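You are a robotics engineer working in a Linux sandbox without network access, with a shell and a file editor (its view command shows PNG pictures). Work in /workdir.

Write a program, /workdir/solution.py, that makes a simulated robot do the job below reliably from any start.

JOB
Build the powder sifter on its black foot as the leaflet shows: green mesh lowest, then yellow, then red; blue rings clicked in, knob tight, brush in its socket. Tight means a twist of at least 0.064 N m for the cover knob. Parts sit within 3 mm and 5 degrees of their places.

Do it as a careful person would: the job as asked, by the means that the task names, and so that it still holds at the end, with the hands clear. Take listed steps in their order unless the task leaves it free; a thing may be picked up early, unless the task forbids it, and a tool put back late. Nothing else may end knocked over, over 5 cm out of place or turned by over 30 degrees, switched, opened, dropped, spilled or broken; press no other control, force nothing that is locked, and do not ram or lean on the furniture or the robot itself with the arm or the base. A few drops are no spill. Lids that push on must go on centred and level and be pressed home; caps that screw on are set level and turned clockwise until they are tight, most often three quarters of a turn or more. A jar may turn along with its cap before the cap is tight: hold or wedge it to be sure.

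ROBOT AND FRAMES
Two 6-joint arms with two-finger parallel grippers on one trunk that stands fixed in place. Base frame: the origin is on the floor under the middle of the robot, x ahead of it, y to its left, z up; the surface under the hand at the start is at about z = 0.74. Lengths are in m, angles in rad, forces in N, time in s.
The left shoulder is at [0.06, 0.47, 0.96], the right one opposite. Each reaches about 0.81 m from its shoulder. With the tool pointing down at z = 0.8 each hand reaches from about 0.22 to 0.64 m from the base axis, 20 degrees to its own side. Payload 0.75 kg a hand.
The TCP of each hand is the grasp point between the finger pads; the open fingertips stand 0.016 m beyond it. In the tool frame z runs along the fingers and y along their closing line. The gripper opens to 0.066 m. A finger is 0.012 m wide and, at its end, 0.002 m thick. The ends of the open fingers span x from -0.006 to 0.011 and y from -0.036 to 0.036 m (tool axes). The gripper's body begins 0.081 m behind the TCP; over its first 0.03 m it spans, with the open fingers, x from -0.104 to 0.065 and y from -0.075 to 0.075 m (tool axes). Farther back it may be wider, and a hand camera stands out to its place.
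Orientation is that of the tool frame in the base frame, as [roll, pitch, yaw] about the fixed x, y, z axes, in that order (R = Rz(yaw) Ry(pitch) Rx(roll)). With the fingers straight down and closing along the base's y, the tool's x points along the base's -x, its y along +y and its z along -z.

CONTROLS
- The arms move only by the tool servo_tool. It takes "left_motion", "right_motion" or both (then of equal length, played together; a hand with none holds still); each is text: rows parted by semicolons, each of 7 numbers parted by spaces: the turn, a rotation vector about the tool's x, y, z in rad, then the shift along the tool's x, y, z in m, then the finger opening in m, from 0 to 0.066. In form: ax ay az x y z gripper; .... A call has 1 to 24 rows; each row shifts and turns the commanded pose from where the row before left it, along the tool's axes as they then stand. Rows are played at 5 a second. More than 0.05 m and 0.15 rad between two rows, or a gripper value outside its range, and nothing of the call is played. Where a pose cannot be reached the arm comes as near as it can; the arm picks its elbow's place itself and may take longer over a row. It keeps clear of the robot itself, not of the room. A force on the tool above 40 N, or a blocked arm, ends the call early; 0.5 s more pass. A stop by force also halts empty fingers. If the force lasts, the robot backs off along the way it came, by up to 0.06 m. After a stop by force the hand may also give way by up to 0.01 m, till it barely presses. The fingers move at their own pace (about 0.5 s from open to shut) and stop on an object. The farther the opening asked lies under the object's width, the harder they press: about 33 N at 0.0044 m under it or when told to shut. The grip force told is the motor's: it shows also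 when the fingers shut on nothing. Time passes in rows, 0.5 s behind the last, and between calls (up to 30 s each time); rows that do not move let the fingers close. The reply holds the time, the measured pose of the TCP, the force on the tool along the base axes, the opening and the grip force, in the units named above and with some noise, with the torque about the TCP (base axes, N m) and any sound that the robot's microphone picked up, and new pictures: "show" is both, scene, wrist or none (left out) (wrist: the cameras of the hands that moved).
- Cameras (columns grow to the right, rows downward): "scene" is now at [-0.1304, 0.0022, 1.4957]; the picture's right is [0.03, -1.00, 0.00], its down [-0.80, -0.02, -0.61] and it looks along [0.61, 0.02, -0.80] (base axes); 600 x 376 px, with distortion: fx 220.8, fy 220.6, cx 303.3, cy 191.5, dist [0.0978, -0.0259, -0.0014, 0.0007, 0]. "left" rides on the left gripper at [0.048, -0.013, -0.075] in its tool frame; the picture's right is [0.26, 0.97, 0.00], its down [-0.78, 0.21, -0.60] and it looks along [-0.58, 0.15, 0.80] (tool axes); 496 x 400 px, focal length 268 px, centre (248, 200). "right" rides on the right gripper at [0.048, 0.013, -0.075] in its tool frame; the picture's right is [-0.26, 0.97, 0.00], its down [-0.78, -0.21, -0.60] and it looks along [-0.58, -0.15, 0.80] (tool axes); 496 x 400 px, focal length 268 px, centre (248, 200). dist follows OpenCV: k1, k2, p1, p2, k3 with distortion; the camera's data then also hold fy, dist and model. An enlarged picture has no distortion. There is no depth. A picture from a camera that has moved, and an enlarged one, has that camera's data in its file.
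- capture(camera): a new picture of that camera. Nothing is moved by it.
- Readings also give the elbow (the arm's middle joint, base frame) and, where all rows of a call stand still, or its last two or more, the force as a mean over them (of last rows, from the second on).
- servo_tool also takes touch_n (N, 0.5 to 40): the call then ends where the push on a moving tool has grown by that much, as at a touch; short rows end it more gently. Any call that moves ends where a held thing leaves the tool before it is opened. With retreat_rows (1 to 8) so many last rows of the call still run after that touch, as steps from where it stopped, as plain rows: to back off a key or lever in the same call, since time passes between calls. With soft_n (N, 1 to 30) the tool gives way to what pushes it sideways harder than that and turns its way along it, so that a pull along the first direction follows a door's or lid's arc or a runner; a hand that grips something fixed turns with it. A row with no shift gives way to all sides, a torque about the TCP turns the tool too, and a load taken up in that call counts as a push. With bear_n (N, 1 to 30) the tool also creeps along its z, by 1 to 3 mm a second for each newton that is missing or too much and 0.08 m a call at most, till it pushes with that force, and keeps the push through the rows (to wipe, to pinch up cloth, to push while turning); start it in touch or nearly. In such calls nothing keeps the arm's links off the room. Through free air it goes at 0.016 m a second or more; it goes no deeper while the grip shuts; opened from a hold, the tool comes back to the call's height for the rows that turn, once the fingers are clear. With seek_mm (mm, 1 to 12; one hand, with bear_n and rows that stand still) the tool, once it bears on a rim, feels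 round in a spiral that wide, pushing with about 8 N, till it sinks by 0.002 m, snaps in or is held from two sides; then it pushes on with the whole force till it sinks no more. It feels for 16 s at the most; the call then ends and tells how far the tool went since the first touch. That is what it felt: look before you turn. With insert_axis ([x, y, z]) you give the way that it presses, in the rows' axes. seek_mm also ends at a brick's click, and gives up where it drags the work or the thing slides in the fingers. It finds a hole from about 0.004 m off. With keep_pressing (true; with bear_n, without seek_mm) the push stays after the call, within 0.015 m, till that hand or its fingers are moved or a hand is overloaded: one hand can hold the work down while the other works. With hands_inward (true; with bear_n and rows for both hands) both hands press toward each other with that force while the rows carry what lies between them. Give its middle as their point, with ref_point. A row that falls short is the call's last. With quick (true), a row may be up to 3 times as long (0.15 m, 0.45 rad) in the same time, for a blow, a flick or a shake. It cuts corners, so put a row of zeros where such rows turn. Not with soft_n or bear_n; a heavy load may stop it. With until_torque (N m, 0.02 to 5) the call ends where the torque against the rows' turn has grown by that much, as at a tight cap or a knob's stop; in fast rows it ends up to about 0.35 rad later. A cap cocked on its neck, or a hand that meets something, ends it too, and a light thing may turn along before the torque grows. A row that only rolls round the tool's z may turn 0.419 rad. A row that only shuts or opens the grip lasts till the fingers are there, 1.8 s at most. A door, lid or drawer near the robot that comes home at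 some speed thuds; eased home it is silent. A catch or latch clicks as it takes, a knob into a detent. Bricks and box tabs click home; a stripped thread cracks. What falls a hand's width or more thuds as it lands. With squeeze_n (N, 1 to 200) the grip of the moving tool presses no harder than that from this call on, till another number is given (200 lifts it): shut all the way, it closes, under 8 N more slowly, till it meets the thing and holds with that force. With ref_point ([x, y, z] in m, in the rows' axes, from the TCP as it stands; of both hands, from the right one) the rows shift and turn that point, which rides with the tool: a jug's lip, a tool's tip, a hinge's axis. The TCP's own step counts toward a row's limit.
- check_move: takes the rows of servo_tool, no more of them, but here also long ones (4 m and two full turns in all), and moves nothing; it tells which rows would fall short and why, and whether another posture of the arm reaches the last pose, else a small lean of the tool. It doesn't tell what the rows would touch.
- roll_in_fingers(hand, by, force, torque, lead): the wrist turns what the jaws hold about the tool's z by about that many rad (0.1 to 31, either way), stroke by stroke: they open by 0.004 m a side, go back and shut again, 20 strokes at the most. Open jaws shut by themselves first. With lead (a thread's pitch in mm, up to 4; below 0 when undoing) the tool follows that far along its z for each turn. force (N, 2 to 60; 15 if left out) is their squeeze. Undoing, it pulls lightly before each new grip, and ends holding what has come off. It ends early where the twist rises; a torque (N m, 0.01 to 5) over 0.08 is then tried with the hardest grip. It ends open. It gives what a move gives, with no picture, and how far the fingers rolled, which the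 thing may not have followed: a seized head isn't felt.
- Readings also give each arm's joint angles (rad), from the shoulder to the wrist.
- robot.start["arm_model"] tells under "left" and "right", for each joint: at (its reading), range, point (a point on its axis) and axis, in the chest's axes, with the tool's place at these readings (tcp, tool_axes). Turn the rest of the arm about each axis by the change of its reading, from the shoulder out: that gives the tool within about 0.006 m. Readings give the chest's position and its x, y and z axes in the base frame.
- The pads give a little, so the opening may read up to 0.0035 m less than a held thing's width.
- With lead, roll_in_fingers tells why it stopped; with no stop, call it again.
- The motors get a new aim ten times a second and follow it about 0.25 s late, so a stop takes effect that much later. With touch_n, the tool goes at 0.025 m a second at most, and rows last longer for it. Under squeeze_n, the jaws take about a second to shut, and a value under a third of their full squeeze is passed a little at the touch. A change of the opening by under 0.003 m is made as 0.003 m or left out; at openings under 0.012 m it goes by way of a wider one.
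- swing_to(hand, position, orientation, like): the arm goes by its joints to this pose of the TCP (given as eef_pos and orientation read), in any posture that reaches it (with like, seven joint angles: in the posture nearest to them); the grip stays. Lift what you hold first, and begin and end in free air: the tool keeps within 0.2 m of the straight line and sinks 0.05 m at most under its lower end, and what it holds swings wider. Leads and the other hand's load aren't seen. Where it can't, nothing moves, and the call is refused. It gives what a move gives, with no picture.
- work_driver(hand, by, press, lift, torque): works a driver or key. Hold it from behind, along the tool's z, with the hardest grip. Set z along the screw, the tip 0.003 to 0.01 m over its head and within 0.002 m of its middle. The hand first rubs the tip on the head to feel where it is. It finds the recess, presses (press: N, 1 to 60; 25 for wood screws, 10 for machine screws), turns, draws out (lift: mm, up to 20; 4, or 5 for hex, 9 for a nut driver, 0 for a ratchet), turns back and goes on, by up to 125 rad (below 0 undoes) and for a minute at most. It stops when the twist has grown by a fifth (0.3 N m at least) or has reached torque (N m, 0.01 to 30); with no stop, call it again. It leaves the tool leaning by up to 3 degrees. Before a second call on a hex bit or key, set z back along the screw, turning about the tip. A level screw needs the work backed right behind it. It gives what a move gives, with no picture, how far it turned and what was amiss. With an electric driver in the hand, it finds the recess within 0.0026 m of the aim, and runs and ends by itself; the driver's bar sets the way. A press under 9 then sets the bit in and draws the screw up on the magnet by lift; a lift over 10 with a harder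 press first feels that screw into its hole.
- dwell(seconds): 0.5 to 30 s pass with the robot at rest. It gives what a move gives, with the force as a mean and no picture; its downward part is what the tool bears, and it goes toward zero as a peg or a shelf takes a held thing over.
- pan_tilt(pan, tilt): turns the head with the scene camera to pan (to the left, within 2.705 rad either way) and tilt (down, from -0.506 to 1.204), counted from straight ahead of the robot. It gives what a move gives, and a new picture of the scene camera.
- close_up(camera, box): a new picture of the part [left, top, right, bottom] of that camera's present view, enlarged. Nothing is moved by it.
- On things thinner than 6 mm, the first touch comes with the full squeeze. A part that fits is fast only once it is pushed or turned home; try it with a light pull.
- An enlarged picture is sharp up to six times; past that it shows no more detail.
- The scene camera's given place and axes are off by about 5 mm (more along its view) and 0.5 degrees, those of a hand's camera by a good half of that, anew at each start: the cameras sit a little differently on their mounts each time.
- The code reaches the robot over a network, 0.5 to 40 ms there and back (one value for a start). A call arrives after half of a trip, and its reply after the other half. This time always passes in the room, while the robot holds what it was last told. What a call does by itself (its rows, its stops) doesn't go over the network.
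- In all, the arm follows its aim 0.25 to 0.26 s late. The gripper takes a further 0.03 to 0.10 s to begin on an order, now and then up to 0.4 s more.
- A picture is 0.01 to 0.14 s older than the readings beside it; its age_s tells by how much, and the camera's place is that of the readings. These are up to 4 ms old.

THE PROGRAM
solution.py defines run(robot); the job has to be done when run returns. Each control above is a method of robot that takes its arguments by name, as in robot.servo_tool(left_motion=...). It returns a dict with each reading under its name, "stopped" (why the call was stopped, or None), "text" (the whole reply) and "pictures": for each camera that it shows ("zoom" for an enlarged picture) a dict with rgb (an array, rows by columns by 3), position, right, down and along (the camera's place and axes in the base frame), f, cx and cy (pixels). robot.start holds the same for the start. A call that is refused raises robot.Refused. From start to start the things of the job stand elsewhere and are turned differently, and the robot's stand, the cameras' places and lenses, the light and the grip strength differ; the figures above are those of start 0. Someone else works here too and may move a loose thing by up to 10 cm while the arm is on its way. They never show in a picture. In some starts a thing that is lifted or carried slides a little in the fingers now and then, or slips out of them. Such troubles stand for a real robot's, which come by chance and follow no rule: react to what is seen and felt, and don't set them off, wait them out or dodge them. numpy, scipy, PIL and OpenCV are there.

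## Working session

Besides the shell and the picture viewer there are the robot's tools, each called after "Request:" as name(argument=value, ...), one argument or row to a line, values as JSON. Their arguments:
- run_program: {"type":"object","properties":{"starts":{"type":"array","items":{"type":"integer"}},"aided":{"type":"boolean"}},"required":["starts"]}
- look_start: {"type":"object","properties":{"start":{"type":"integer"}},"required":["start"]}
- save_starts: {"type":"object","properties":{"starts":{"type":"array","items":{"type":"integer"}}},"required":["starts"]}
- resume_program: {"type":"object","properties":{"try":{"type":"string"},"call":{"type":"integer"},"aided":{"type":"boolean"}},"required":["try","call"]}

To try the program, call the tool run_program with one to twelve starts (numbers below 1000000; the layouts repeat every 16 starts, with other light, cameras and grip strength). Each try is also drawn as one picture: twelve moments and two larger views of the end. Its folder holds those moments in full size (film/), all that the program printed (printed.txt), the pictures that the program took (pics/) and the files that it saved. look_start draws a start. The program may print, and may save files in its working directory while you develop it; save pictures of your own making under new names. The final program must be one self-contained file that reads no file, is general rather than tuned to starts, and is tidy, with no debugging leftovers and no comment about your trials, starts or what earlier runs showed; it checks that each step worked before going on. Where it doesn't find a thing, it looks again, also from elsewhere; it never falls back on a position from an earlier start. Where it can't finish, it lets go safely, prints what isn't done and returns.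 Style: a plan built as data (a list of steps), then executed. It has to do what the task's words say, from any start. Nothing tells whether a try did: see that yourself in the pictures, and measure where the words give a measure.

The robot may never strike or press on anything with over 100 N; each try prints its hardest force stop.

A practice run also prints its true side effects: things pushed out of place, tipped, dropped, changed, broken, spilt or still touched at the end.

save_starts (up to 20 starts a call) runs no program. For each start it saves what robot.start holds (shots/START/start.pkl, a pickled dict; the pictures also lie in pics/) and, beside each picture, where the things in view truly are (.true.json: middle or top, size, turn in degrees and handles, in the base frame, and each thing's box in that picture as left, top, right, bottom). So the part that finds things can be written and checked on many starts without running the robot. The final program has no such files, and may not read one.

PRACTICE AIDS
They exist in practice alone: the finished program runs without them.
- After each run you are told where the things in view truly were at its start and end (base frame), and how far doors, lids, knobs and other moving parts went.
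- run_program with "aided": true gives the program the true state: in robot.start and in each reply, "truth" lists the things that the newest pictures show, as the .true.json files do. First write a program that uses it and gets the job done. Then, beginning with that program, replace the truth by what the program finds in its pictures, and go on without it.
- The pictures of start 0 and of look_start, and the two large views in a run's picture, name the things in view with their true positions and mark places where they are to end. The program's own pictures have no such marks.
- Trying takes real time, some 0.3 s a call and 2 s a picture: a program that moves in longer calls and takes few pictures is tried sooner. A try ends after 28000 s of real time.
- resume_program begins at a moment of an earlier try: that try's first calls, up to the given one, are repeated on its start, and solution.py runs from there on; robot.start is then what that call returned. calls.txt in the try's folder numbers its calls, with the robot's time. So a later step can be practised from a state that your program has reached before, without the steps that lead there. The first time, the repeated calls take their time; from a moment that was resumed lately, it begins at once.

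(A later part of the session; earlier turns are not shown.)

```bash
cd /workdir/dev; cat src/d_arm.py; cat src/e_room.py
```

```text
# -------------------------------------------------------------------- arms

class Kinematics:
    """An arm with a waist, a shoulder, an elbow and a wrist of three crossing axes."""
    FLANGE = np.array([[0.0, 0, 1], [0, 1, 0], [-1, 0, 0]])

    def __init__(self, model, chest):
        at, points = np.array(model['at']), np.array(model['point']) + chest
        self.shoulder, elbow, wrist = points[[1, 3, 5]]
        self.upper, self.fore = norm(elbow - self.shoulder), norm(wrist - elbow)
        self.tool = norm(np.array(model['tcp']) + chest - wrist)
        self.sense = np.sign(model['axis'][0][2])
        forward = heading(self.sense * at[0])
        self.crank = np.arctan2((elbow - self.shoulder) @ forward, (elbow - self.shoulder)[2]) - at[1]
        self.limits = np.delete(np.array(model['range']), 2, axis=0)

    def forward(self, q):
        waist = about(2, self.sense * q[0])
        fore = waist @ about(1, q[1] + q[2] - np.pi / 2)
        R = fore @ about(0, self.sense * q[3]) @ about(1, q[4]) @ about(0, self.sense * q[5]) @ self.FLANGE
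        elbow = self.shoulder + self.upper * (waist @ about(1, q[1] + self.crank))[:, 2]
        return Pose(elbow + self.fore * fore[:, 0] + self.tool * R[:, 2], R)

    def stretch(self, pose):
        """How much farther the wrist could be from the shoulder."""
        return self.upper + self.fore - norm(pose.p - self.tool * pose.axis - self.shoulder)

    def joints(self, pose, near=None):
        """Joint angles for the pose, with the forearm rolled least or most like near; None if there are none."""
        line = pose.p - self.tool * pose.axis - self.shoulder
        length = norm(line)
        if not 0.1 < length < self.upper + self.fore:
            return None
        drop = np.arctan2(norm(line[:2]), line[2])
        upper = drop - np.arccos((self.upper ** 2 + length ** 2 - self.fore ** 2) / (2 * self.upper * length))
        fore = drop + np.arccos((self.fore ** 2 + length ** 2 - self.upper ** 2) / (2 * self.fore * length))
        m = (about(2, azimuth_of(line)) @ about(1, fore - np.pi / 2)).T @ pose.R @ self.FLANGE.T
        roll, pitch, spin = np.arctan2(m[1, 0], -m[2, 0]), np.arccos(np.clip(m[0, 0], -1, 1)), np.arctan2(m[0, 1], m[0, 2])
        if abs(wrap(roll - (0 if near is None else self.sense * near[3]))) > np.pi / 2:
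            roll, pitch, spin = wrap(roll + np.pi), -pitch, wrap(spin + np.pi)
        q = np.array([self.sense * azimuth_of(line), upper - self.crank, fore - upper + self.crank,
                      self.sense * roll, pitch, self.sense * spin])
        return q if np.all((q > self.limits[:, 0] + 0.03) & (q < self.limits[:, 1] - 0.03)) else None


class Arm:
    """One arm.  It keeps track of its aim, the commanded pose, which the soft joints trail."""
    SLACK = np.array([0.014, 0.045, 0.03, 0.03, 0.03, 0.03])   # joint travel that outruns friction and play
    FRICTION = np.array([0.005, 0.028, 0.018, 0.01, 0.01, 0.01])  # travel of the aim before a joint turns back
    STIFFNESS = np.array([100, 400, 330, 30, 55, 30])           # N m for each rad that a joint trails

    def __init__(self, rig, side):
        self.rig, self.side = rig, side
        self.model = Kinematics(rig.reading['arm_model'][side], np.array(rig.reading['chest position']))
        self.aim = None
        self.opening = WIDE
        self.backwards = np.array([1, -1, -1, 1, 1, 1])     # how the joints turn against a descent
        self.mount = self.pose.inverse() * View(rig.reading['pictures'][side]).pose     # of its camera

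    def read(self, name):
        return np.array(self.rig.reading['%s_%s' % (self.side, name)])

    @property
    def pose(self):
        return Pose(self.read('eef_pos'), Rotation.from_euler('xyz', self.read('orientation')).as_matrix())

    @property
    def joints(self):
        return np.delete(self.read('joint angles'), 2)

    @property
    def width(self):
        return float(self.read('width'))

    def solve(self, pose):
        """Joint angles for the pose in the arm's present posture."""
        q = self.model.joints(pose, self.joints)
        if q is None:
            raise Setback('the %s arm does not reach' % self.side)
        return q

    def against_sag(self, pose):
        """The aim at which the arm comes to rest at about this pose."""
        q = self.model.joints(pose)
        if q is None:
            raise Setback('out of reach')
        return self.model.forward(q - self.sag(q))

    def sag(self, q):
        upper, fore = np.sin(q[1] + self.model.crank), np.sin(q[1] + q[2])
        pose = self.model.forward(q)
        tool = pose.axis @ heading(self.model.sense * q[0])
        return np.array([0, 0.0075 * upper + 0.005 * fore + 0.002 * tool, 0.012 * fore + 0.004 * tool, 0, 0.008 * tool, 0])

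    def swing(self, aim, near=None, halvings=2):
        """Goes by the joints to the aim, through free air; by halves if the whole way is refused."""
        q = self.model.joints(aim, near)
        if q is None:
            raise Setback('out of reach')
        try:
            stopped = self.rig.call('swing_to', hand=self.side, position=aim.p.tolist(),
                                    orientation=Rotation.from_matrix(aim.R).as_euler('xyz').tolist(),
                                    like=np.insert(q, 2, 0).tolist())
        except Refusal:
            if not halvings:
                raise
            for stop in ((self.joints + q) / 2, q):
                self.swing(self.model.forward(stop), stop, halvings - 1)
            return
        self.aim = self.pose if stopped else aim
        record_arm(self, 'swing')  #DBG
        if stopped:
            raise Setback('the %s arm was stopped on its way' % self.side)

    def rows(self, aims, opening=None):
        """The rows that take the aim through these aims."""
        self.opening = self.opening if opening is None else opening
        steps = [start.inverse() * end for start, end in zip([self.aim] + aims, aims)]
        self.aim = aims[-1]
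        return '; '.join(' '.join('%.6f' % v for v in (*rotvec(step.R), *step.p, self.opening)) for step in steps)

    def follow(self, aims, opening=None, **options):
        """Plays one row for each aim; tells whether it ended early."""
        return any(self.rig.move({self: aims[first:first + 24]}, opening, **options) for first in range(0, len(aims), 24))

    def pressing(self, aim, force):
        """The aim at which fingertips that just touch at the given one press straight down with the force."""
        q = self.solve(aim)
        levers = np.array([self.model.forward(q + 1e-4 * e).out(TIP)[2] - aim.out(TIP)[2] for e in np.eye(6)]) / 1e-4
        return self.model.forward(q - force * levers / self.STIFFNESS)

    def line(self, start, end, step=0.04):
        count = max(norm(end.p - start.p) / step, norm(rotvec(start.R.T @ end.R)) / 0.13, 1)
        return [start.towards(end, share) for share in np.linspace(0, 1, int(np.ceil(count - 1e-6)) + 1)[1:]]

    def glide(self, *aims, step=0.04, opening=None, **options):
        """Goes in straight lines through the aims."""
        path = []
        for start, end in zip((self.aim,) + aims, aims):
            path += self.line(start, end, step)
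        if self.follow(path, opening, **options):
            raise Setback('the %s arm was stopped on its way' % self.side)

    def come_down_to(self, aim, up=UP, opening=None):
        """Ends at the aim with every joint having last turned as it does in a descent.

        Friction and play then always lie on the same side, so that small changes of the aim
        are followed exactly, and so is a further descent.
        """
        now, q = self.solve(self.aim), self.solve(aim)
        rise = self.solve(aim.shifted(0.01 * up)) - q
        self.backwards = np.where(abs(rise) > 0.001, np.sign(rise), self.backwards)
        back = q + self.backwards * self.SLACK
        back[1] = q[1] - self.SLACK[1]
        while (self.model.forward(back).p - aim.p) @ up < 0.02 and back[1] > q[1] - 0.12:
            back[1] -= 0.005
        lifted = self.model.forward(np.where(np.arange(6) == 1, max(back[1], now[1] - 0.03), now))
        high = self.model.forward(back)
        path = self.line(self.aim, lifted, 0.03) + self.line(lifted, high, 0.02) + [high]
        path += [self.model.forward(back + share * (q - back)) for share in (0.14, 0.32, 0.48, 0.61, 0.72, 0.81, 0.88, 0.94, 0.98, 1)]
        if self.follow(path, opening):
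            raise Setback('the %s arm was stopped on its way' % self.side)

    def rise(self, by):
        """Goes straight up after a descent: the aim first takes up the friction of each joint."""
        q = self.solve(self.aim)
        taut = self.model.forward(q + np.clip((self.solve(self.aim.shifted(0.01 * unit(by))) - q) / 0.002, -1, 1) * self.FRICTION)
        self.glide(taut, taut.shifted(by), step=0.012)

    def back_off(self):
        """Lifts the hand straight up or, where that fails, by the shoulder alone."""
        try:
            self.solve(self.aim.shifted(0.05 * UP))
            self.rise(0.04 * UP)
        except Setback:
            q = self.joints - self.sag(self.joints) + [0, -0.1, 0.02, 0, 0, 0]
            self.swing(self.model.forward(q), q)

    def grip(self, opening, rows=3, **options):
        return self.follow([self.aim] * rows, opening, **options)


class Rig:
    """The robot: its newest readings, its arms and its cameras."""

    def __init__(self, robot):
        self.robot = robot
        self.reading = dict(robot.start)
        self.arms = {side: Arm(self, side) for side in OTHER}
        self.cameras = dict(robot.start['pictures'])
        self.tilts = cycle([0.9, 0.88, 0.92])   # of the head, so that no look is the same as the last
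        self.snaps = 0      # how many have been heard

    def call(self, control, **arguments):
        """Uses a control and returns why it was stopped, if it was."""
        try:
            reply = getattr(self.robot, control)(**arguments)
        except self.robot.Refused as refusal:
            raise Refusal('%s was refused: %s' % (control, refusal))
        self.reading.update(reply)
        self.cameras.update(reply['pictures'])
        self.snaps += 'snap' in reply['text']
        return reply['stopped']

    def move(self, paths, opening=None, **options):
        """Plays the aims of one or both arms together; returns why that ended early, if it did."""
        before = {arm: (arm.aim, arm.opening) for arm in paths}
        try:
            stopped = self.call('servo_tool', **options,
                                **{arm.side + '_motion': arm.rows(aims, opening) for arm, aims in paths.items()})
        except Setback:
            for arm in paths:
                arm.aim, arm.opening = before[arm]
            raise
        for arm in paths:
            record_arm(arm, 'servo')  #DBG
            if stopped:
                arm.aim = arm.pose
        return stopped

    def placed(self, camera, view, anchor):
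        """Gives a hand camera's view its measured mount, the anchor's correction and the fingers as blinds."""
        arm = self.arms.get(camera)
        if arm:
            tool = anchor * arm.pose
            view.pose = tool * arm.mount
            view.blinds = [(NOTHING.in_fingers(HERE, arm.width), tool)]
        return view

    def look(self, camera, points=None, anchor=HERE):
        """A new picture, enlarged to just hold the points if there are any."""
        whole = self.placed(camera, View(self.cameras[camera]), anchor)
        zoom = 1.0
        if points is not None:
            pixels = np.clip(whole.project(np.asarray(points)), 0, whole.size)
            zoom = min(1 / max((np.ptp(pixels, axis=0) / whole.size).max(), 1e-3), 6.0)
        if zoom < 1.15:
            self.call('capture', camera=camera)
        else:
            half = whole.size / zoom / 2
            middle = np.clip((pixels.min(0) + pixels.max(0)) / 2, half, whole.size - half)
            self.call('close_up', camera=camera, box=np.concatenate([middle - half, middle + half]).round(1).tolist())
        view = self.placed(camera, View(self.cameras[camera if zoom < 1.15 else 'zoom']), anchor)
        record_view(self, camera, view)  #DBG
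        return view

    def panorama(self):
        """The whole work area, put together from enlarged pictures of the scene camera."""
        self.call('pan_tilt', pan=0.0, tilt=next(self.tilts))
        picture = dict(self.cameras['scene'], rgb=np.zeros((720, 2200, 3), np.uint8), f=1150, fy=1150, cx=1100, cy=330,
                       dist=np.zeros(5))
        whole = View(picture)
        for left in range(0, 2200, 550):
            for top in (0, 360):
                tile = self.look('scene', [whole.on_level((left + u, top + v), TABLE) for u in (-6, 556) for v in (-6, 366)])
                scale = whole.f / tile.f
                warp = np.column_stack([np.diag(scale), whole.centre - scale * tile.centre - (left, top)])
                whole.rgb[top:top + 360, left:left + 550] = cv2.warpAffine(
                    tile.rgb, warp, (550, 360), flags=cv2.INTER_CUBIC, borderMode=cv2.BORDER_REPLICATE)
        record_view(self, 'scene', whole)  #DBG
        return whole

    def measure_mount(self, arm):
        """Corrects the place of a hand's camera by where it sees its own fingertips."""
        view = self.look(arm.side, around(arm.pose, 0.045, -0.012, 0.022))
        view.blinds = []
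        found = fit(fingertips(arm.width), arm.pose, [view], 2.5 * MM, 0.2 * DEG)
        log('mount', arm.side, arm.pose.into(found.pose.p) * 1e3, found.score)  #DBG
        if found.score > 0.45:
            arm.mount = found.pose.inverse() * view.pose


def around(pose, radius, low=0.0, high=0.0):
    """Points that enclose a cylinder about the pose's axis."""
    return pose.out([radius * heading(a) + z * UP for a in np.arange(12) * np.pi / 6 for z in (low, high)])


# -------------------------------------------------------------------- room

class Thing:
    """A part in the room."""

    def __init__(self, shape, pose, colour=None):
        self.shape, self.pose, self.kind = shape, pose, (shape, colour)

    @property
    def middle(self):
        return self.pose.raised(self.shape.middle).p

    def cylinders(self):
        """Upright cylinders (x, y, radius, top) that hold it."""
        radius, top = self.shape.bulk.T
        ends = self.pose.out(top[:, None] * UP)
        rows = np.column_stack([ends[:, :2], radius, ends[:, 2] + radius * np.sin(self.pose.tilt)])
        if self.pose.tilt > 30 * DEG:
            rows = np.vstack([rows, [*self.pose.p[:2], radius.max(), self.pose.p[2] + radius.max()]])
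        return rows


class Space:
    """The free space over the board between some things, with the leaflet behind."""

    def __init__(self, things, feet):
        self.cylinders = np.vstack([[0, 0, 0, 0]] + [thing.cylinders() for thing in things])
        self.foot = feet[0].pose.p if feet else np.array([2.0, 0, 0])

    def gaps(self, points):
        """How far each point is from the nearest thing."""
        x, y, radius, top = self.cylinders.T
        beside = np.hypot(points[:, :1] - x, points[:, 1:2] - y) - radius
        above = points[:, 2:] - top
        gaps = np.where((beside > 0) & (above > 0), np.hypot(beside, above), np.maximum(beside, above))
        behind, aside, _ = (points - self.foot).T
        return np.minimum(gaps.min(1), np.maximum(LEAFLET[0] - behind, abs(aside) - LEAFLET[1]))

    def clearance(self, pose, body, resting=None):
        """The least room left round a hand's body, allowing for errors that grow with the way from its tip.

        The fingers may come as low as they need next to a resting part that they are to take.
        """
        points = pose.out(body)
        heights = points[:, 2] - BOARD
        if resting is not None:
            local = resting.into(points)
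            near = np.hypot(local[:, 0], local[:, 1]) < 0.07
            heights = np.where(near, np.minimum(local[:, 2], points[:, 2] - TABLE) + 0.012, heights)
        return float((np.minimum(self.gaps(points), heights) - 0.05 * np.linalg.norm(body - TIP, axis=1)).min())


def distance_between(first, second):
    return float(cdist(first, second).min())


def strain(arm, pose):
    """How ill the pose suits the arm's joints: 0 if well, endless if not at all."""
    q = arm.model.joints(pose)
    if q is None:
        return np.inf
    margins = np.array([(arm.model.stretch(pose) - 0.012) / 0.025, (1.2 - q[1]) / 0.15, (2.85 - q[2]) / 0.3,
                        (1.45 - abs(q[3])) / 0.2, (abs(q[4]) - 0.17) / 0.3, (2.8 - abs(q[5])) / 0.4])
    return np.inf if margins.min() < 0 else float(3 * (np.maximum(1 - margins, 0) ** 2).sum())


def strain_along(arm, pose, rise):
    """As strain, for the way from the pose straight up by rise, on which the wrist must not turn over."""
    worst = max(strain(arm, pose), strain(arm, pose.shifted(rise * UP)))
    return worst if worst < np.inf and wrist_travel(arm, pose, arm.model.joints(pose.shifted(rise * UP))) < 1 else np.inf


def wrist_travel(arm, pose, joints):
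    """How far the wrist's joints have to turn from those angles to the pose."""
    return norm((arm.model.joints(pose) - joints)[3:])


def crowding(clearance, least=0.002, ample=0.02):
    return np.inf if clearance < least else 4 * max((ample - clearance) / (ample - least), 0) ** 2


def viewing_pose(arm, target, azimuth, lean, distance):
    """The tool's pose that shows the target at that distance, midway in front of the fingertips."""
    R = tool_axes(azimuth, lean)
    sight = unit([-np.tan(OFF_AXIS), -arm.mount.p[1] / 0.1, 1])
    return Pose(target - R @ (arm.mount.p + distance * sight), R)


def parking_pose(arm):
    """Where a hand is out of the way of the other, and of the scene camera."""
    return Pose([0.36, arm.model.shoulder[1], 1.12], tool_axes(0, 30 * DEG))


def lookouts(arm, foot):
    """Poses from which a hand's camera sees its half of the board, from several sides."""
    side = np.sign(arm.model.shoulder[1])
    for x, y, swerve in ((0.03, 0.38, 0), (-0.1, 0.33, -40), (0.03, 0.12, 0), (-0.12, 0.08, 0), (-0.05, 0.52, 0)):
        target = foot + (x, side * y, 0)
        pose = viewing_pose(arm, target, azimuth_of(target - arm.model.shoulder) + side * swerve * DEG, 22 * DEG, 0.36)
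        if strain(arm, pose) < np.inf:
            yield pose


def waiting_pose(hover):
    """Where a hand waits with its part, beside the stack and out of the other's sight line."""
    pose = hover.shifted(-0.12 * unit(hover.R[:, 2] * [1, 1, 0] + hover.R[:, 0] * [-0.3, -0.3, 0]))
    return pose.shifted(UP * max(0.01, 0.87 - pose.p[2]))


# ---------------------------------------------------------------- planning

AZIMUTHS = np.arange(-100, 101, 10) * DEG       # of the tool's lean, from the line out of the shoulder
LEANS = np.array([0, 12, 22, 30, 36, 41, 46]) * DEG
OFF_AXIS = 18 * DEG                             # of a hand camera's sight line, from the tool's axis
HOVER = 0.035                                   # over first touch, till the part has been seen there


def headings(arm, point):
    return azimuth_of(point - arm.model.shoulder) + AZIMUTHS


def poses_along(arm, stops):
    """The tool's poses as the arm swings through the stops (pose, joint angles near those wanted)."""
    joints = [arm.joints] + [arm.model.joints(*stop) for stop in stops]
    return [arm.model.forward(q) for a, b in zip(joints, joints[1:])
            for q in np.linspace(a, b, int(abs(b - a).max() / 0.08) + 3)]


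def route(arm, aim, body, space):
    """The stops of the lowest way to the aim that keeps the hand's body clear."""
    def over(pose, q, height):
        inward = unit((arm.model.shoulder - pose.p) * [1, 1, 0])
        highs = [pose.shifted(UP * (height - pose.p[2]) + pull * inward) for pull in np.arange(0, 0.12, 0.02)]
        return [(high, q) for high in highs if pose.p[2] < height - 0.02 and arm.model.joints(high, q) is not None][:1]

    end = arm.model.joints(aim)
    if end is None:
        raise Setback('out of reach')
    detours = [[]]
    for height in (0.88, 0.94, 1.0, 1.07):
        first, last = over(arm.pose, arm.joints, height), over(aim, end, height)
        detours += [first, last, first + last]
    wanted = min([0.025] + [space.clearance(pose, body) - 0.004 for pose in (arm.pose, aim)])
    options = []
    for detour in sorted(detours, key=len):
        stops = detour + [(aim, end)]
        options.append((min(space.clearance(pose, body) for pose in poses_along(arm, stops)), stops))
        if options[-1][0] >= wanted:
            break
    if max(o[0] for o in options) < wanted: log('   TIGHT route', arm.side, 'clear %.0f wanted %.0f' % (max(o[0] for o in options) * 1e3, wanted * 1e3))  #DBG
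    return max(options, key=lambda option: option[0])[1]


def best_pick(arm, thing, lean, side, space, as_it_stands=False):
    """The cost and the grasp of the best way to take the thing; if asked, from the arm's present posture."""
    body = hand_points(thing.shape.opening)
    options = [(np.inf, None)]
    for azimuth in headings(arm, thing.middle):
        grasp = Grasp(thing.shape, azimuth, lean, side)
        tool = thing.pose * grasp.tool
        cost = strain_along(arm, tool, 0.045)
        if cost < np.inf:
            cost += 1.2 * wrist_travel(arm, tool, arm.joints) if as_it_stands else 0
            options.append((cost + crowding(space.clearance(tool, body, thing.pose)), grasp))
    return min(options, key=lambda option: option[0])


def best_put(arm, shape, seat, rise, lean, side, space):
    """The cost and the grasp, turned about the part's axis, of the best way to lower it by rise on its seat.

    Some reach is kept in hand, as it may take that to set the part level.
    """
    body = hand_points(shape.opening)
    options = [(np.inf, None)]
    for azimuth, swerve in zip(headings(arm, seat.p), AZIMUTHS):
        grasp = Grasp(shape, azimuth, lean, side)
        tool = seat * grasp.tool
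        cost = strain_along(arm, tool, rise)
        if cost < np.inf:
            cost += 3 * max((0.045 - arm.model.stretch(tool)) / 0.02, 0) ** 2 + 0.5 * abs(swerve)
            options.append((cost + crowding(space.clearance(tool, body, seat), 0.006), grasp))
    return min(options, key=lambda option: option[0])


def best_view(arm, thing, tool, space):
    """The pose from which a hand looks at a thing before it takes it with the tool at that pose."""
    body = hand_points(WIDE)
    distance = 0.15 + thing.shape.radius + thing.shape.height / 3
    options = []
    for azimuth in headings(arm, thing.middle):
        for lean in np.arange(0, 55, 8) * DEG:
            pose = viewing_pose(arm, thing.middle, azimuth, lean, distance)
            cost = strain(arm, pose)
            if cost < np.inf:
                cost += 2 * norm(rotvec(tool.R.T @ pose.R)) + wrist_travel(arm, pose, arm.model.joints(tool))
                cost += 4 * max(lean - 25 * DEG, 0)
                options.append((cost + crowding(space.clearance(pose, body), 0.01, 0.03), pose))
    cost, pose = min(options, key=lambda option: option[0], default=(np.inf, None))
    if cost == np.inf:
        raise Setback('there is no place to look at the %s from' % thing.shape.name)
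    return pose


def best_post(eye, target, space, others):
    """The best pose from which a hand can watch the target, given the points that the other hand will take up."""
    body = hand_points(WIDE)
    options = []
    for azimuth, swerve in zip(headings(eye, target), AZIMUTHS):
        for lean, distance in np.array([(37, 0.25), (37, 0.29), (27, 0.27), (44, 0.28), (37, 0.33)]) * (DEG, 1):
            post = viewing_pose(eye, target, azimuth, lean, distance)
            if eye.model.joints(post) is None or eye.model.stretch(post) < 0.01:
                continue
            line = np.linspace(post.out(eye.mount.p), target, 12)[:8]
            cost = (crowding(space.clearance(post, body), 0.015, 0.04) + crowding(space.gaps(line).min(), 0.0, 0.03)
                    + crowding(distance_between(post.out(body), others), 0.06, 0.1)
                    + crowding(distance_between(line, others), 0.02, 0.06))
            options.append((cost + 0.7 * abs(swerve) + 20 * distance + 3 * abs(lean - 37 * DEG), post))
    cost, post = min(options, key=lambda option: option[0], default=(np.inf, None))
    if cost == np.inf:
        raise Setback('there is no place to watch from')
    return post


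def best_press(arm, point, inward, space, others):
    """The best pose in which shut fingertips press on a point of a rim, heading about inward."""
    body = hand_points(0.0)
    options = []
    for swerve in np.arange(-50, 51, 10) * DEG:
        for lean in np.arange(30, 61, 6) * DEG:
            R = tool_axes(inward + swerve, lean)
            pose = Pose(point - R @ HEEL, R)
            cost = strain_along(arm, pose, 0.03)
            if cost < np.inf:
                cost += crowding(space.clearance(pose, body), 0.005) + 1.5 * abs(swerve) + lean
                options.append((cost + crowding(distance_between(pose.out(body), others), 0.025, 0.08), pose))
    cost, pose = min(options, key=lambda option: option[0], default=(np.inf, None))
    if cost == np.inf:
        raise Setback('there is no way to press with both hands')
    return pose


def best_stroke(arm, knob, space):
    """The tool's poses, in the knob's frame, along the widest clockwise stroke about its axis."""
    body, radial = hand_points(KNOB.opening), azimuth_of(knob.p - arm.model.shoulder)

    def suits(tool):
        q = arm.model.joints(knob * tool)
        return (q is not None and abs(q[4]) > 0.4 and arm.model.stretch(knob * tool) > 0.02
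                and space.clearance(knob * tool, body) > 0.006)

    options = []
    for lean in np.arange(30, 58, 3) * DEG:
        tools = [Grasp(KNOB, radial - swerve, lean, 0).tool.raised(4 * MM).shifted(-2 * MM * UP)
                 for swerve in np.arange(-8, 9) * 7.5 * DEG]
        while len(tools) > 3 and not all(map(suits, tools)):
            tools = tools[1:-1]
        options.append((len(tools) - 5 * lean, tools))
    return max(options, key=lambda option: option[0])[1]
```

```bash
cd /workdir/dev; cat build.py; cat mock.py; cat mockall.sh; cat t30.py; cat t31.py
```

```text
"""build.py final | dev [experiment.py] | lib"""
import sys,glob
def text(mode,extra=None):
    s=''.join(open(f).read() for f in sorted(glob.glob('/workdir/dev/src/*.py')))
    if mode=='final':
        return ''.join(l for l in s.splitlines(True) if '#DBG' not in l).rstrip()+'\n'
    s+=open('/workdir/dev/dbg.py').read()
    if extra: s+=open(extra).read()
    if mode=='dev': s+='\nrun = spied(run)\n'
    return s
if __name__=='__main__':
    open('/workdir/solution.py','w').write(text(*sys.argv[1:]))
"""Kinematic stand-in for the robot with faked vision, to exercise the logic: mock.py START SEED FAULT_RATE [experiment.py]"""
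import sys, os, json, pickle, time
sys.path.insert(0, '/workdir/dev')
import build as _b
start, seed, rate = int(sys.argv[1]), int(sys.argv[2]), float(sys.argv[3])
src = _b.text('lib', *sys.argv[4:5])
os.makedirs(f'/tmp/mock/x_start{start}', exist_ok=True); os.chdir(f'/tmp/mock/x_start{start}'); open('log.txt', 'w'); open('src.py', 'w').write(src)
exec(compile(src, 'src.py', 'exec'))
exec(open('/workdir/dev/truthy.py').read())
rng = np.random.default_rng(seed)
def fault(k=1.0): return rng.random() < rate * k
record_view = lambda *a: None
S0 = pickle.load(open(f'/workdir/shots/{start % 16}/start.pkl', 'rb'))
parts = truth_things(json.load(open(f'/workdir/shots/{start % 16}/pics/000_scene.true.json'))['things'])
XY = {0: (.55, -.11), 5: (.6, -.11), 11: (.6, -.11), 6: (.55, -.01), 8: (.65, -.01), 9: (.6, -.06), 12: (.6, -.06), 10: (.6, .04), 14: (.6, .04)}.get(start % 16, (.6, -.01))
foot = Pose([XY[0] - .059, XY[1], BOARD]); stack = [Thing(FOOT, foot), Thing(SOCKET, foot.shifted(SOCKET_ON_FOOT))]
SEATS = {PAN: {FOOT: 14.4}, FRAME: {PAN: 29, RING: 12.3, FRAME: 30}, MESH: {FRAME: 25}, RING: {FRAME: 29.7}, SWEEPER: {MESH: 4}, COVER: {RING: 13.3, PAN: 30, FRAME: 31}, KNOB: {COVER: 29}, BRUSH: {SOCKET: -2.5}}
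def note(*a): log('      WORLD', *a)
class Robot:
    class Refused(Exception): pass
    def __init__(s):
        s.start = S0; s.t = 0; s.snap = False; s.presses = 0
        s.k = {h: Kinematics(S0['arm_model'][h], np.array(S0['chest position'])) for h in OTHER}
        s.q = {h: np.delete(S0[h + '_joint angles'], 2) for h in OTHER}
        s.aim = {h: s.k[h].forward(s.q[h]) for h in OTHER}; s.pose = dict(s.aim); s.width = {h: WIDE for h in OTHER}; s.held = {h: None for h in OTHER}
        s.bias = {h: Pose(rng.normal(size=3) * 0.004) for h in OTHER}
        s.mount = {h: s.pose[h].inverse() * View(S0['pictures'][h]).pose for h in OTHER}
    def true(s, h): return s.bias[h] * s.pose[h]
    def set(s, h, aim):
        s.aim[h] = aim; q = s.k[h].joints(aim, s.q[h])
        if q is None: note('unreachable row'); return
        a = Arm.__new__(Arm); a.model = s.k[h]; s.q[h] = q + a.sag(q); before = s.pose[h]; s.pose[h] = s.k[h].forward(s.q[h])
        if s.held[h]:
            t, off = s.held[h]
            if t.shape is KNOB and t in stack and s.squeeze < 100:
                t.pose = Pose(t.pose.p + UP * rotvec(s.pose[h].R @ before.R.T)[2] / 6.28 * 0.001); cover = [x for x in stack if x.shape is COVER][0]; t.pose.p[2] = max(t.pose.p[2], cover.pose.p[2] + 0.023)
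            else: t.pose = s.true(h) * off
    squeeze = 200
    def release(s, h):
        t, _ = s.held[h]; s.held[h] = None
        if t in stack: return
        for b in stack[::-1]:
            if b.shape in SEATS[t.shape]:
                seat = b.pose.raised(SEATS[t.shape][b.shape] * MM); d = t.pose.p - seat.p
                if norm(d[:2]) < 0.003 and d[2] < 0.02:
                    t.pose = seat; stack.append(t)
                    if fault(1.5) and t.shape is not RING: t.pose = Pose.standing(seat.p + [0.002, 0, 0.009], [0.09, 0, 1]); note('askew', t.shape.name)
                    note('seated', t.shape.name, d * 1e3); return
                break
        p = t.pose.p * [1, 1, 0] + UP * BOARD
        if norm(p - foot.p) < 0.12: p = foot.p + unit(p - foot.p + [-0.01, 0, 0]) * 0.13
        t.pose = Pose(p); note('on board', t.shape.name, p)
    def fingers(s, h, w):
        if s.held[h]:
            if w > s.held[h][0].shape.thickness: s.release(h); s.width[h] = w
            return
        if w < 0.002 < s.width[h]:
            for t in sorted(parts, key=lambda t: abs(t.pose.into(s.true(h).out(TIP))[2] - t.shape.pinch_height)):
                l = t.pose.into(s.true(h).out(TIP))
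                if abs(np.hypot(*l[:2]) - t.shape.pinch_radius) < 0.012 and abs(l[2] - t.shape.pinch_height) < 0.016:
                    if t in stack and s.squeeze > 100:
                        if t.shape is RING and s.presses == 0: break
                        stack.remove(t)
                    s.held[h] = (t, s.true(h).inverse() * t.pose); s.width[h] = t.shape.thickness - 0.0005; return
        s.width[h] = w
    def reply(s, stopped=None, pictures=None):
        r = dict(stopped=stopped, t=s.t, text='heard: snap' if s.snap else '', pictures=pictures or {}); s.snap = False
        for h in OTHER:
            r.update({h + '_eef_pos': s.pose[h].p, h + '_orientation': Rotation.from_matrix(s.pose[h].R).as_euler('xyz'), h + '_width': s.width[h], h + '_joint angles': np.insert(s.q[h], 2, 0),
                      h + '_wrist_force': [0, 0, 0], h + '_ft_torque': [0, 0, 0], h + '_grip_force': 0})
        return r
    def chance(s, h):
        if s.held[h] and s.held[h][0] not in stack and fault(0.3): note('slip'); s.release(h); s.width[h] = 0.0
    def swing_to(s, hand, position, orientation, like):
        if fault(0.3): raise s.Refused('no way')
        s.t += 2.5; s.q[hand] = np.delete(like, 2); s.set(hand, Pose(position, Rotation.from_euler('xyz', orientation).as_matrix())); s.chance(hand)
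        if not s.held[hand] and fault(0.2):
            t = min((t for t in parts if t not in stack), key=lambda t: norm(t.pose.p - s.pose[hand].p), default=None)
            if t and not any(x and x[0] is t for x in s.held.values()) and t.shape is not BRUSH:
                p = t.pose.p + heading(rng.random() * 7) * 0.08
                if all(norm((p - o.pose.p)[:2]) > 0.11 for o in parts + stack if o is not t): t.pose = Pose(p); note('moved', t.shape.name)
        return s.reply()
    def servo_tool(s, left_motion=None, right_motion=None, squeeze_n=None, touch_n=None, **k):
        s.squeeze = squeeze_n or s.squeeze; stop = None
        for h, m in (('left', left_motion), ('right', right_motion)):
            if not m: continue
            rows = np.array([r.split() for r in m.split(';')], float)
            if len(rows) > 24 or np.linalg.norm(rows[:, :3], axis=1).max() > 0.15 or np.linalg.norm(rows[:, 3:6], axis=1).max() > 0.05: note('BAD ROWS', rows); raise s.Refused('rows')
            for r in rows:
                s.t += 0.2; s.fingers(h, r[6]); s.set(h, s.aim[h] * Pose(r[3:6], turn(r[:3])))
                if fault(0.01) or (touch_n and s.held[h] and s.held[h][0].pose.p[2] < BOARD): stop = 'force'; s.aim[h] = s.pose[h]; note('stop'); break
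        if left_motion and right_motion:
            s.presses += 1
            if s.presses >= 3 and not fault(3) and len(rows) == 4: s.snap, s.presses = True, -1
        s.t += 0.5
        return s.reply(stop)
    def picture(s, camera):
        p = dict(S0['pictures'][camera]); p['true'] = s.true(camera) * s.mount[camera] if camera in OTHER else View(p).pose; return p
    def capture(s, camera): return s.reply(pictures={camera: s.picture(camera)})
    def close_up(s, camera, box): return s.reply(pictures={'zoom': s.picture(camera)})
    def pan_tilt(s, pan, tilt): return s.capture('scene')
    def dwell(s, seconds): s.t += seconds; return s.reply()
_init = View.__init__
def _new(self, picture): _init(self, picture); self.true = picture.get('true')
View.__init__ = _new
Rig.panorama = lambda self: self.look('scene')
Rig.measure_mount = lambda self, arm: None
def seen(view, t):
    p = view.pose * view.true.inverse() * t.pose
    return Pose.standing(p.p + rng.normal(size=3) * 0.00015, p.axis + rng.normal(size=3) * 0.002)
def find(shape, guess, view, reach, tilt, hiders=()):
    if fault(0.05): raise Setback('out of sight')
    ps = [seen(view, t) for t in parts + stack[:2] if t.shape.name == shape.name]
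    p = min(ps, key=lambda p: norm(p.p - guess.p))
    ok = norm(p.p - guess.p) < 1.3 * reach + 0.004 and not fault(0.15)
    r = Fit(guess.turned(swing_between(guess.axis, p.axis), guess.p).shifted(p.p - guess.p) if ok else guess, 0.6 if ok else 0.2, 200, np.ones(5) * 1e-4)
    log('   fit', shape.name, (r.pose.p - guess.p) * 1e3, r.score); return r
def fit(shape, guess, views, shift, tilt, hiders=()): return find(shape, guess, views[0], 2 * np.max(shift), tilt)
def search(view, kinds, known):
    kinds, out = list(kinds), []
    for t in parts + stack[:1]:
        if t.kind in kinds and (t not in stack or t.shape is FOOT) and not fault(1) and not any(k.kind == t.kind and norm(k.pose.p - t.pose.p) < 0.04 for k in known):
            kinds.remove(t.kind); out.append(Thing(t.shape, seen(view, t), t.kind[1]))
    return out
robot = Robot(); t0 = time.time()
run(Spy(robot))
print('start', start, 'seed', seed, 'sim %.0f s real %.0f s' % (robot.t, time.time() - t0), 'stack', len(stack) - 2, 'setbacks', open('log.txt').read().count('SETBACK'), 'bad rows', open('log.txt').read().count('BAD ROWS'))
#!/bin/bash
# mockall.sh SEED RATE
(for s in 0 1 2 3 4 5 6 7; do python mock.py $s $1 $2; done) > /tmp/m1.txt 2>&1 & (for s in 8 9 10 11 12 13 14 15; do python mock.py $s $1 $2; done) > /tmp/m2.txt 2>&1; wait; cat /tmp/m1.txt /tmp/m2.txt | grep -v 'is built'
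for s in $(seq 0 15); do echo $s $(grep -e ' plan ' /tmp/mock/x_start$s/log.txt | awk '{printf "%s%s%s ", toupper(substr($4,1,1)), $6, ($NF=="True"?"":"*")}'); done
import sys,re,numpy as np
for run in sys.argv[1:]:
    L=open(f'/workdir/runs/{run}/log.txt').read().split('\n'); rows=[]
    for l in L:
        m=re.search(r'turned w (\S+) twist (\S+).*lag \[ *(\S+) +(\S+) +(\S+)',l)
        if m: t=[float(x.strip(']')) for x in m.groups()]
        m=re.search(r'STROKE \d+ push (\d+) height (\S+).*drift \[ *(\S+) +(\S+)',l)
        if m: rows.append([*map(float,m.groups()),*t])
    r=np.array(rows); a=r[r[:,0]<10]
    print(run,'n',len(a),'twist %.2f sd %.2f max %.2f w %.1f'%(np.median(a[:,5]),a[:,5].std(),a[:,5].max(),np.median(a[:,4])),'lag',np.median(a[:,6:],0).round(0),'drift',a[-1,2:4].round(1))
    print('     ',' | '.join('h%.2f t%.2f w%.0f d%.0f,%.0f'%(x[1],x[5],x[4],x[2],x[3]) for x in r[r[:,0]>10]))
"""truth of the stack's offsets over time: t31.py RUN [fromstep]"""
import sys,re,numpy as np,pickle
from t29 import footof
np.set_printoptions(precision=0,suppress=True,linewidth=220)
def state(T,F):
    out={}
    for o in T or []:
        c=np.array(o['centre'])
        if np.hypot(*(c[:2]-F))<0.012:
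            for key,name,z in (('pan','pan',.784),('f1','frame',.814),('f2','frame',.856),('f3','frame',.898),('cov','sifter cover',.938)):
                if name in o['name'] and abs(c[2]-z)<0.003: out[key]='%d,%d%s'%(*np.round((c[:2]-F)*1e3),'/t%d'%o['tilt'] if o['tilt'] else '')
    return out
for run in sys.argv[2:]:
    R=pickle.load(open(f'/workdir/runs/{run}/rec.pkl','rb')); F=footof(run); ev={}
    for l in open(f'/workdir/runs/{run}/log.txt'):
        m=re.match(r'\[(\d+) .*?\] +(STEP.*|SETBACK.*|press \d+|gap|SEATED|STROKE \d+|stroke|width|CENTRE|OFFSET|station)',l)
        if m: ev.setdefault(int(m.group(1)),[]).append(m.group(2))
    first=max(n for n,e in ev.items() if any(x.startswith(sys.argv[1]) for x in e))-8 if sys.argv[1]!='all' else 0
    print('==',run); last={}; seen=[]; prev=0
    for v in R['views']:
        for c in range(prev,v['call']): seen+=ev.get(c,[])
        prev=v['call']; now={**last,**state(v['truth'],F)}
        if v['call']>=first and now!=last: print('  ',v['call'],'/'.join(seen[-3:]),'::',' '.join('%s %s'%x for x in now.items())); seen=[]
        last=now
```

```bash
cd /workdir/dev; cat src/c_vision.py
```

```text
# ------------------------------------------------------------------ vision

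class View:
    """A picture with its camera, whose x runs right, y down and z along the line of sight."""

    def __init__(self, picture):
        self.rgb = picture['rgb']
        self.size = np.array(self.rgb.shape[1::-1])
        axes = np.column_stack([picture[k] for k in ('right', 'down', 'along')])
        self.pose = Pose(picture['position'], Rotation.from_matrix(axes).as_matrix())
        self.f = np.array([picture['f'], picture.get('fy', picture['f'])])
        self.centre = np.array([picture['cx'], picture['cy']]) - 0.5
        self.dist = np.array(picture.get('dist', np.zeros(5)), float)
        self.blinds = []

    @cached_property
    def tones(self):
        """The picture in square-root brightness, which evens out the grain."""
        return cv2.GaussianBlur(np.sqrt(self.rgb.astype(np.float32) / 255), (0, 0), 0.7)

    @cached_property
    def grain(self):
        return np.percentile(np.linalg.norm(self.tones[::3, 2:] - self.tones[::3, :-2], axis=-1), 40) / 2

    def within(self, frame):
        """The same view, with its places told in another frame."""
        view, change = copy.copy(self), frame.inverse()
        view.pose, view.blinds = change * self.pose, [(shape, change * pose) for shape, pose in self.blinds]
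        return view

    def project(self, points):
        local = self.pose.into(points)
        xy = local[..., :2] / np.maximum(local[..., 2:], 1e-3)
        if self.dist.any():
            k1, k2, p1, p2, k3 = self.dist
            x, y = xy[..., 0], xy[..., 1]
            r2 = np.minimum(x * x + y * y, 2.6)
            gain = 1 + r2 * (k1 + r2 * (k2 + r2 * k3))
            xy = np.stack([x * gain + 2 * p1 * x * y + p2 * (r2 + 2 * x * x),
                           y * gain + p1 * (r2 + 2 * y * y) + 2 * p2 * x * y], -1)
        return xy * self.f + self.centre

    def on_level(self, pixel, z):
        """The point at height z that shows at the pixel; for pictures with no distortion."""
        ray = self.pose.R @ np.append((np.asarray(pixel) - self.centre) / self.f, 1.0)
        return self.pose.p + ray * (z - self.pose.p[2]) / ray[2]

    def scale(self, point):
        """Pixels for each metre at the point."""
        return self.f[0] / max(self.pose.into(point)[2], 0.03)

    def holds(self, pixels, margin=2):
        return np.all((pixels >= margin) & (pixels <= self.size - 1 - margin), axis=-1)


def sample(image, pixels):
    """Values of the image at any array of fractional pixels."""
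    flat = pixels.reshape(-1, 2).astype(np.float32)
    padded = np.concatenate([flat, np.zeros((-len(flat) % 1024, 2), np.float32)]).reshape(-1, 1024, 2)
    values = cv2.remap(image, padded, None, cv2.INTER_LINEAR, borderMode=cv2.BORDER_REPLICATE)
    return values.reshape((-1,) + image.shape[2:])[:len(flat)].reshape(pixels.shape[:-1] + image.shape[2:])


def hidden_by(shape, pose, points, eye):
    """Which of the points the shape hides from the eye."""
    start, eye = pose.into(points), pose.into(eye)
    ray = unit(eye - start)
    rise = np.where(abs(ray[:, 2]) < 1e-6, 1e-6, ray[:, 2])
    a = (ray[:, :2] ** 2).sum(1) + 1e-12
    b = (ray[:, :2] * start[:, :2]).sum(1)
    c = (start[:, :2] ** 2).sum(1)
    hidden = np.zeros(len(points), bool)
    for inner, outer, low, high in shape.tubes + np.array([0.25, -0.25, 0.15, -0.15]) * MM:
        ends = np.sort([(low - start[:, 2]) / rise, (high - start[:, 2]) / rise], axis=0)
        first, last = np.maximum(ends[0], 0.6 * MM), ends[1]
        nearest, at_first, at_last = (a * t * t + 2 * b * t + c
                                      for t in (np.clip(-b / a, first, np.maximum(first, last)), first, last))
        hidden |= (last > first) & (nearest < outer ** 2) & (np.maximum(at_first, at_last) > inner ** 2)
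    for faces in shape.hulls:
        at_start, at_eye = start @ faces[:, :3].T + faces[:, 3], faces[:, :3] @ eye + faces[:, 3]
        crossing = at_start / (at_start - at_eye + 1e-12)
        hidden |= (np.where(at_start > at_eye, crossing, 0).max(1, initial=0)
                   < np.where(at_start > at_eye, 1, crossing).min(1, initial=1))
    return hidden


def outline(shape, pose, view, hiders=(), anywhere=False):
    """Points on the edges that the view shows of the shape: places, directions, edge numbers."""
    spacing = max(5.0 / view.scale(pose.p), 0.35 * MM)
    points, ways, numbers = [], [], []
    for number, (r, z) in enumerate(shape.rims):
        angle = np.linspace(0, 2 * np.pi, int(np.clip(2 * np.pi * r / spacing, 16, 130)), endpoint=False)
        cos, sin = np.cos(angle), np.sin(angle)
        points.append(np.column_stack([r * cos, r * sin, z + 0 * cos]))
        ways.append(np.column_stack([-sin, cos, 0 * cos]))
        numbers.append(np.full(len(angle), number))
    eye = pose.into(view.pose.p)
    for number, (r, low, high) in enumerate(shape.walls, len(shape.rims)):
        if norm(eye[:2]) > 1.1 * r:
            z = np.linspace(low, high, int(np.clip((high - low) / spacing, 2, 24)) + 2)[1:-1]
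            for side in (-1, 1):
                points.append(r * heading(azimuth_of(eye) + side * np.arccos(r / norm(eye[:2]))) + z[:, None] * UP)
                ways.append(np.tile(UP, (len(z), 1)))
                numbers.append(np.full(len(z), number))
    for start, end in shape.lines:
        points.append(np.linspace(start, end, int(np.clip(norm(end - start) / spacing, 4, 30)) + 2)[1:-1])
        ways.append(np.tile(unit(end - start), (len(points[-1]), 1)))
        numbers.append(np.full(len(points[-1]), -1))
    points, ways, numbers = pose.out(np.vstack(points)), np.vstack(ways) @ pose.R.T, np.concatenate(numbers)
    pixels = view.project(points)
    seen = (view.holds(pixels, 3) | anywhere) & (view.pose.into(points)[:, 2] > 0.015)
    for body, place in [(shape, pose), *hiders, *(() if anywhere else view.blinds)]:
        seen &= ~hidden_by(body, place, points, view.pose.p)
    return points[seen], ways[seen], numbers[seen]


class EdgeSearch:
    """The edges found across a shape's outline, and how a change of pose would shift that outline.

    A change is five numbers: a shift, and turns about the base's x and y through the shape's middle.
    """
    KEPT = 6

    def __init__(self, shape, pose, views, hiders, spread):
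        self.middle = pose.raised(shape.middle).p
        self.reach = 4.0
        scans = [self.scan(shape, pose, view, hiders, spread) for view in views]
        self.slopes, self.found, self.strength = (np.vstack(rows) for rows in zip(*scans))

    def scan(self, shape, pose, view, hiders, spread):
        points, ways, numbers = outline(shape, pose, view, hiders)
        if len(points) < 15:
            raise Setback('the %s is out of sight' % shape.name)
        pixels = view.project(points)
        along = unit(view.project(points + 1e-5 * ways) - pixels)
        across = np.column_stack([along[:, 1], -along[:, 0]])
        self.numbers, self.pixels, self.across = numbers, pixels, across  #DBG
        pull = np.column_stack([((view.project(points + 1e-5 * e) - pixels) * across).sum(1) / 1e-5 for e in np.eye(3)])
        slopes = np.hstack([pull, np.cross(points - self.middle, pull)[:, :2]])
        reach = np.ceil(np.clip(2.2 * np.percentile(np.linalg.norm(slopes * spread, axis=1), 75), 4, 70))
        self.reach = max(self.reach, reach)
        steps = np.arange(-reach - 1, reach + 1.1, 0.5)
        lines = pixels[:, None] + steps[:, None] * across[:, None]
        strips = np.stack([sample(view.tones, lines + t * along[:, None]) for t in (-2.4, -0.8, 0.8, 2.4)])
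        rises = strips[:, :, 2:] - strips[:, :, :-2]
        mean = rises.mean(0)
        power = np.linalg.norm(mean, axis=-1)
        clutter = np.linalg.norm(rises - mean, axis=-1).mean(0)
        peak = (power[:, 1:-1] > power[:, :-2]) & (power[:, 1:-1] >= power[:, 2:]) & view.holds(lines[:, 2:-2])
        floor = max(min(2.0 * np.percentile(power, 40), 5.0 * view.grain), 0.003)
        clean = np.maximum(power - 0.7 * clutter - 0.4 * floor, 0)[:, 1:-1]
        strength = np.where(peak, clean / (clean + 1.5 * floor), 0)
        best = np.argsort(-strength, axis=1)[:, :self.KEPT]
        before, at, after = (np.take_along_axis(power, best + k, 1) for k in range(3))
        between = np.clip((before - after) / np.minimum(before - 2 * at + after, -1e-9), -1, 1)
        return slopes, steps[best + 2] + 0.25 * between, np.take_along_axis(strength, best, 1)

    def agreement(self, changes, blur):
        """For each change and point, the support by the best edge and the pixels that are missing to it."""
        gaps = self.found - (changes @ self.slopes.T)[..., None]
        support = self.strength * np.exp(-0.5 * (gaps / blur) ** 2)
        best = support.argmax(-1)[..., None]
        return np.take_along_axis(support, best, -1)[..., 0], np.take_along_axis(gaps, best, -1)[..., 0]

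    def screen(self, changes, blur):
        """The summed support of very many changes, by table."""
        steps = np.arange(-self.reach - 2, self.reach + 2)
        table = (self.strength[..., None] * np.exp(-0.5 * ((self.found[..., None] - steps) / blur) ** 2)).max(1)
        every = slice(None, None, max(1, len(table) // 220))
        index = np.clip(np.rint(changes @ self.slopes[every].T - steps[0]), 0, len(steps) - 1).astype(int)
        return table[every][np.arange(index.shape[1]), index].sum(1)

    def settle(self, changes, blurs, wanted, spread):
        """Draws each change to the edges near it, and weakly to the wanted change."""
        for blur in blurs:
            weights, gaps = self.agreement(changes, blur)
            weights = weights / (2.0 * blur) ** 2
            normal = (weights[:, None, :] * self.slopes.T) @ self.slopes + np.diag(spread ** -2.0)
            pulls = (weights * gaps) @ self.slopes + (wanted - changes) / spread ** 2
            changes = changes + np.linalg.solve(normal, pulls[..., None])[..., 0]
        return changes, normal


def likely_places(shape, guess, view, reach, count, hiders=()):
    """Poses shifted across the line of sight, by up to reach, at which the outline best meets edges."""
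    points, ways, _ = outline(shape, guess, view, hiders, anywhere=True)
    middle = guess.raised(shape.middle).p
    shrink = min(1.0, 1 / (view.scale(middle) * max(0.6 * MM, shape.radius / 45)))
    small = cv2.GaussianBlur(cv2.resize(view.tones, None, fx=shrink, fy=shrink, interpolation=cv2.INTER_AREA), (0, 0), 0.7)
    gx, gy = cv2.Sobel(small, cv2.CV_32F, 1, 0, ksize=1), cv2.Sobel(small, cv2.CV_32F, 0, 1, ksize=1)
    xx, xy, yy = (gx * gx).sum(-1), (gx * gy).sum(-1), (gy * gy).sum(-1)
    norming = xx + yy + 9 * max(np.median(xx + yy), 1e-5)
    span = int(np.ceil(reach * view.scale(middle) * shrink))
    pixels = (view.project(points) + 0.5) * shrink - 0.5
    along = unit(view.project(points + 1e-5 * ways) - view.project(points))
    pad = span + 1
    first, second = (np.pad(cv2.GaussianBlur(field / norming, (0, 0), 0.8), 2 * pad) for field in (yy - xx, -2 * xy))
    votes = np.zeros((2 * span + 1,) * 2, np.float32)
    for (u, v), (a, b) in zip(np.rint(pixels).astype(int), along):
        if -pad < u < small.shape[1] + pad - 1 and -pad < v < small.shape[0] + pad - 1:
            window = np.s_[v + 2 * pad - span:v + 2 * pad + span + 1, u + 2 * pad - span:u + 2 * pad + span + 1]
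            votes += (a * a - b * b) * first[window] + 2 * a * b * second[window]
    tops = np.argwhere(votes == cv2.dilate(votes, np.ones((9, 9), np.uint8)))
    tops = tops[np.argsort(-votes[tuple(tops.T)])[:count]]
    sight = unit(middle - view.pose.p)
    places = []
    for v, u in (tops - span) / shrink:
        shift = view.pose.R @ np.array([u, v, 0]) / view.scale(middle)
        places.append(guess.shifted(shift - sight * (shift @ sight)))
    return places


class Fit:
    """A fitted pose with the share of its outline that edges bear out and its likely error."""

    def __init__(self, pose, score, count, error):
        self.pose, self.score, self.count, self.error = pose, score, count, error


def fit(shape, guess, views, shift, tilt, hiders=()):
    """Finds the shape in the views near the guess, which may be off by about that shift and tilt."""
    spread = np.concatenate([np.broadcast_to(shift, 3), np.broadcast_to(tilt, 2)]).astype(float)
    random = np.random.default_rng(0)
    first = guess.raised(shape.middle).p
    pose, tolerance = guess, spread
    for round_number in range(4):
        search = EdgeSearch(shape, pose, views, hiders, tolerance)
        wanted = np.concatenate([first - search.middle, swing_between(pose.axis, guess.axis)[:2]])
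        changes, coarse = np.zeros((1, 5)), 1.0
        if round_number < 2:
            coarse = max(search.reach / 14, 1.2)
            changes = random.normal(size=(9000, 5)) * tolerance * random.uniform(0.4, 1.15, (9000, 1))
            changes = changes[np.argsort(-search.screen(changes, coarse))[:48]]
            changes[-1] = 0
        changes, normals = search.settle(changes, np.geomspace(coarse * 1.2, 0.6, 10), wanted, spread)
        support = search.agreement(changes, 0.8)[0]
        best = np.argmax(support.sum(1) - 0.6 * (((changes - wanted) / spread) ** 2).sum(1))
        pose = pose.turned(np.append(changes[best, 3:], 0), search.middle).shifted(changes[best, :3])
        tolerance = np.minimum(spread, np.array([2 * MM] * 3 + [2 * DEG] * 2)) * (1.0 if round_number == 0 else 0.15)
    error = np.sqrt(np.diag(np.linalg.inv(normals[best])))
    result = Fit(pose, float(support[best].mean()), support.shape[1], error)
    result.search = search  #DBG
    record_fit(shape, guess, views[-1], shift, tilt, hiders, result)  #DBG
    return result


def fits_from(guesses, shape, view, shift, tilt, hiders):
    """The fits from those of the guesses that the view shows."""
    fits = []
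    for guess in guesses:
        try:
            fits.append(fit(shape, guess, [view], shift, tilt, hiders))
        except Setback:
            continue
    return fits


def find(shape, guess, view, reach, tilt, hiders=()):
    """As fit, for a guess that may be far off."""
    sight = abs(unit(guess.raised(shape.middle).p - view.pose.p))
    shift = min(0.25 * shape.radius, 4 * MM) + sight * min(0.4 * reach, 5 * MM)
    fits = fits_from(likely_places(shape, guess, view, reach, 3), shape, view, shift, tilt, hiders)
    if not fits:
        raise Setback('the %s is out of sight' % shape.name)
    return max(fits, key=lambda found: found.score * np.sqrt(found.count))
```

```bash
cd /workdir/dev; python t30.py $(cd ../runs; ls -d 021_start* 020_start*); ls /workdir/runs/021_start203 | head -20
```

```text
calls.txt
film
film.png
log.txt
pics
printed.txt
rec.pkl
solution.py
v000.png
v001.png
v002.png
v003.png
v004.png
v005.png
v006.png
v007.png
v008.png
v009.png
v010.png
v011.pngTraceback (most recent call last):
  File "/workdir/dev/t30.py", line 9, in <module>
    r=np.array(rows); a=r[r[:,0]<10]
                          ~^^^^^
IndexError: too many indices for array: array is 1-dimensional, but 2 were indexed
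```

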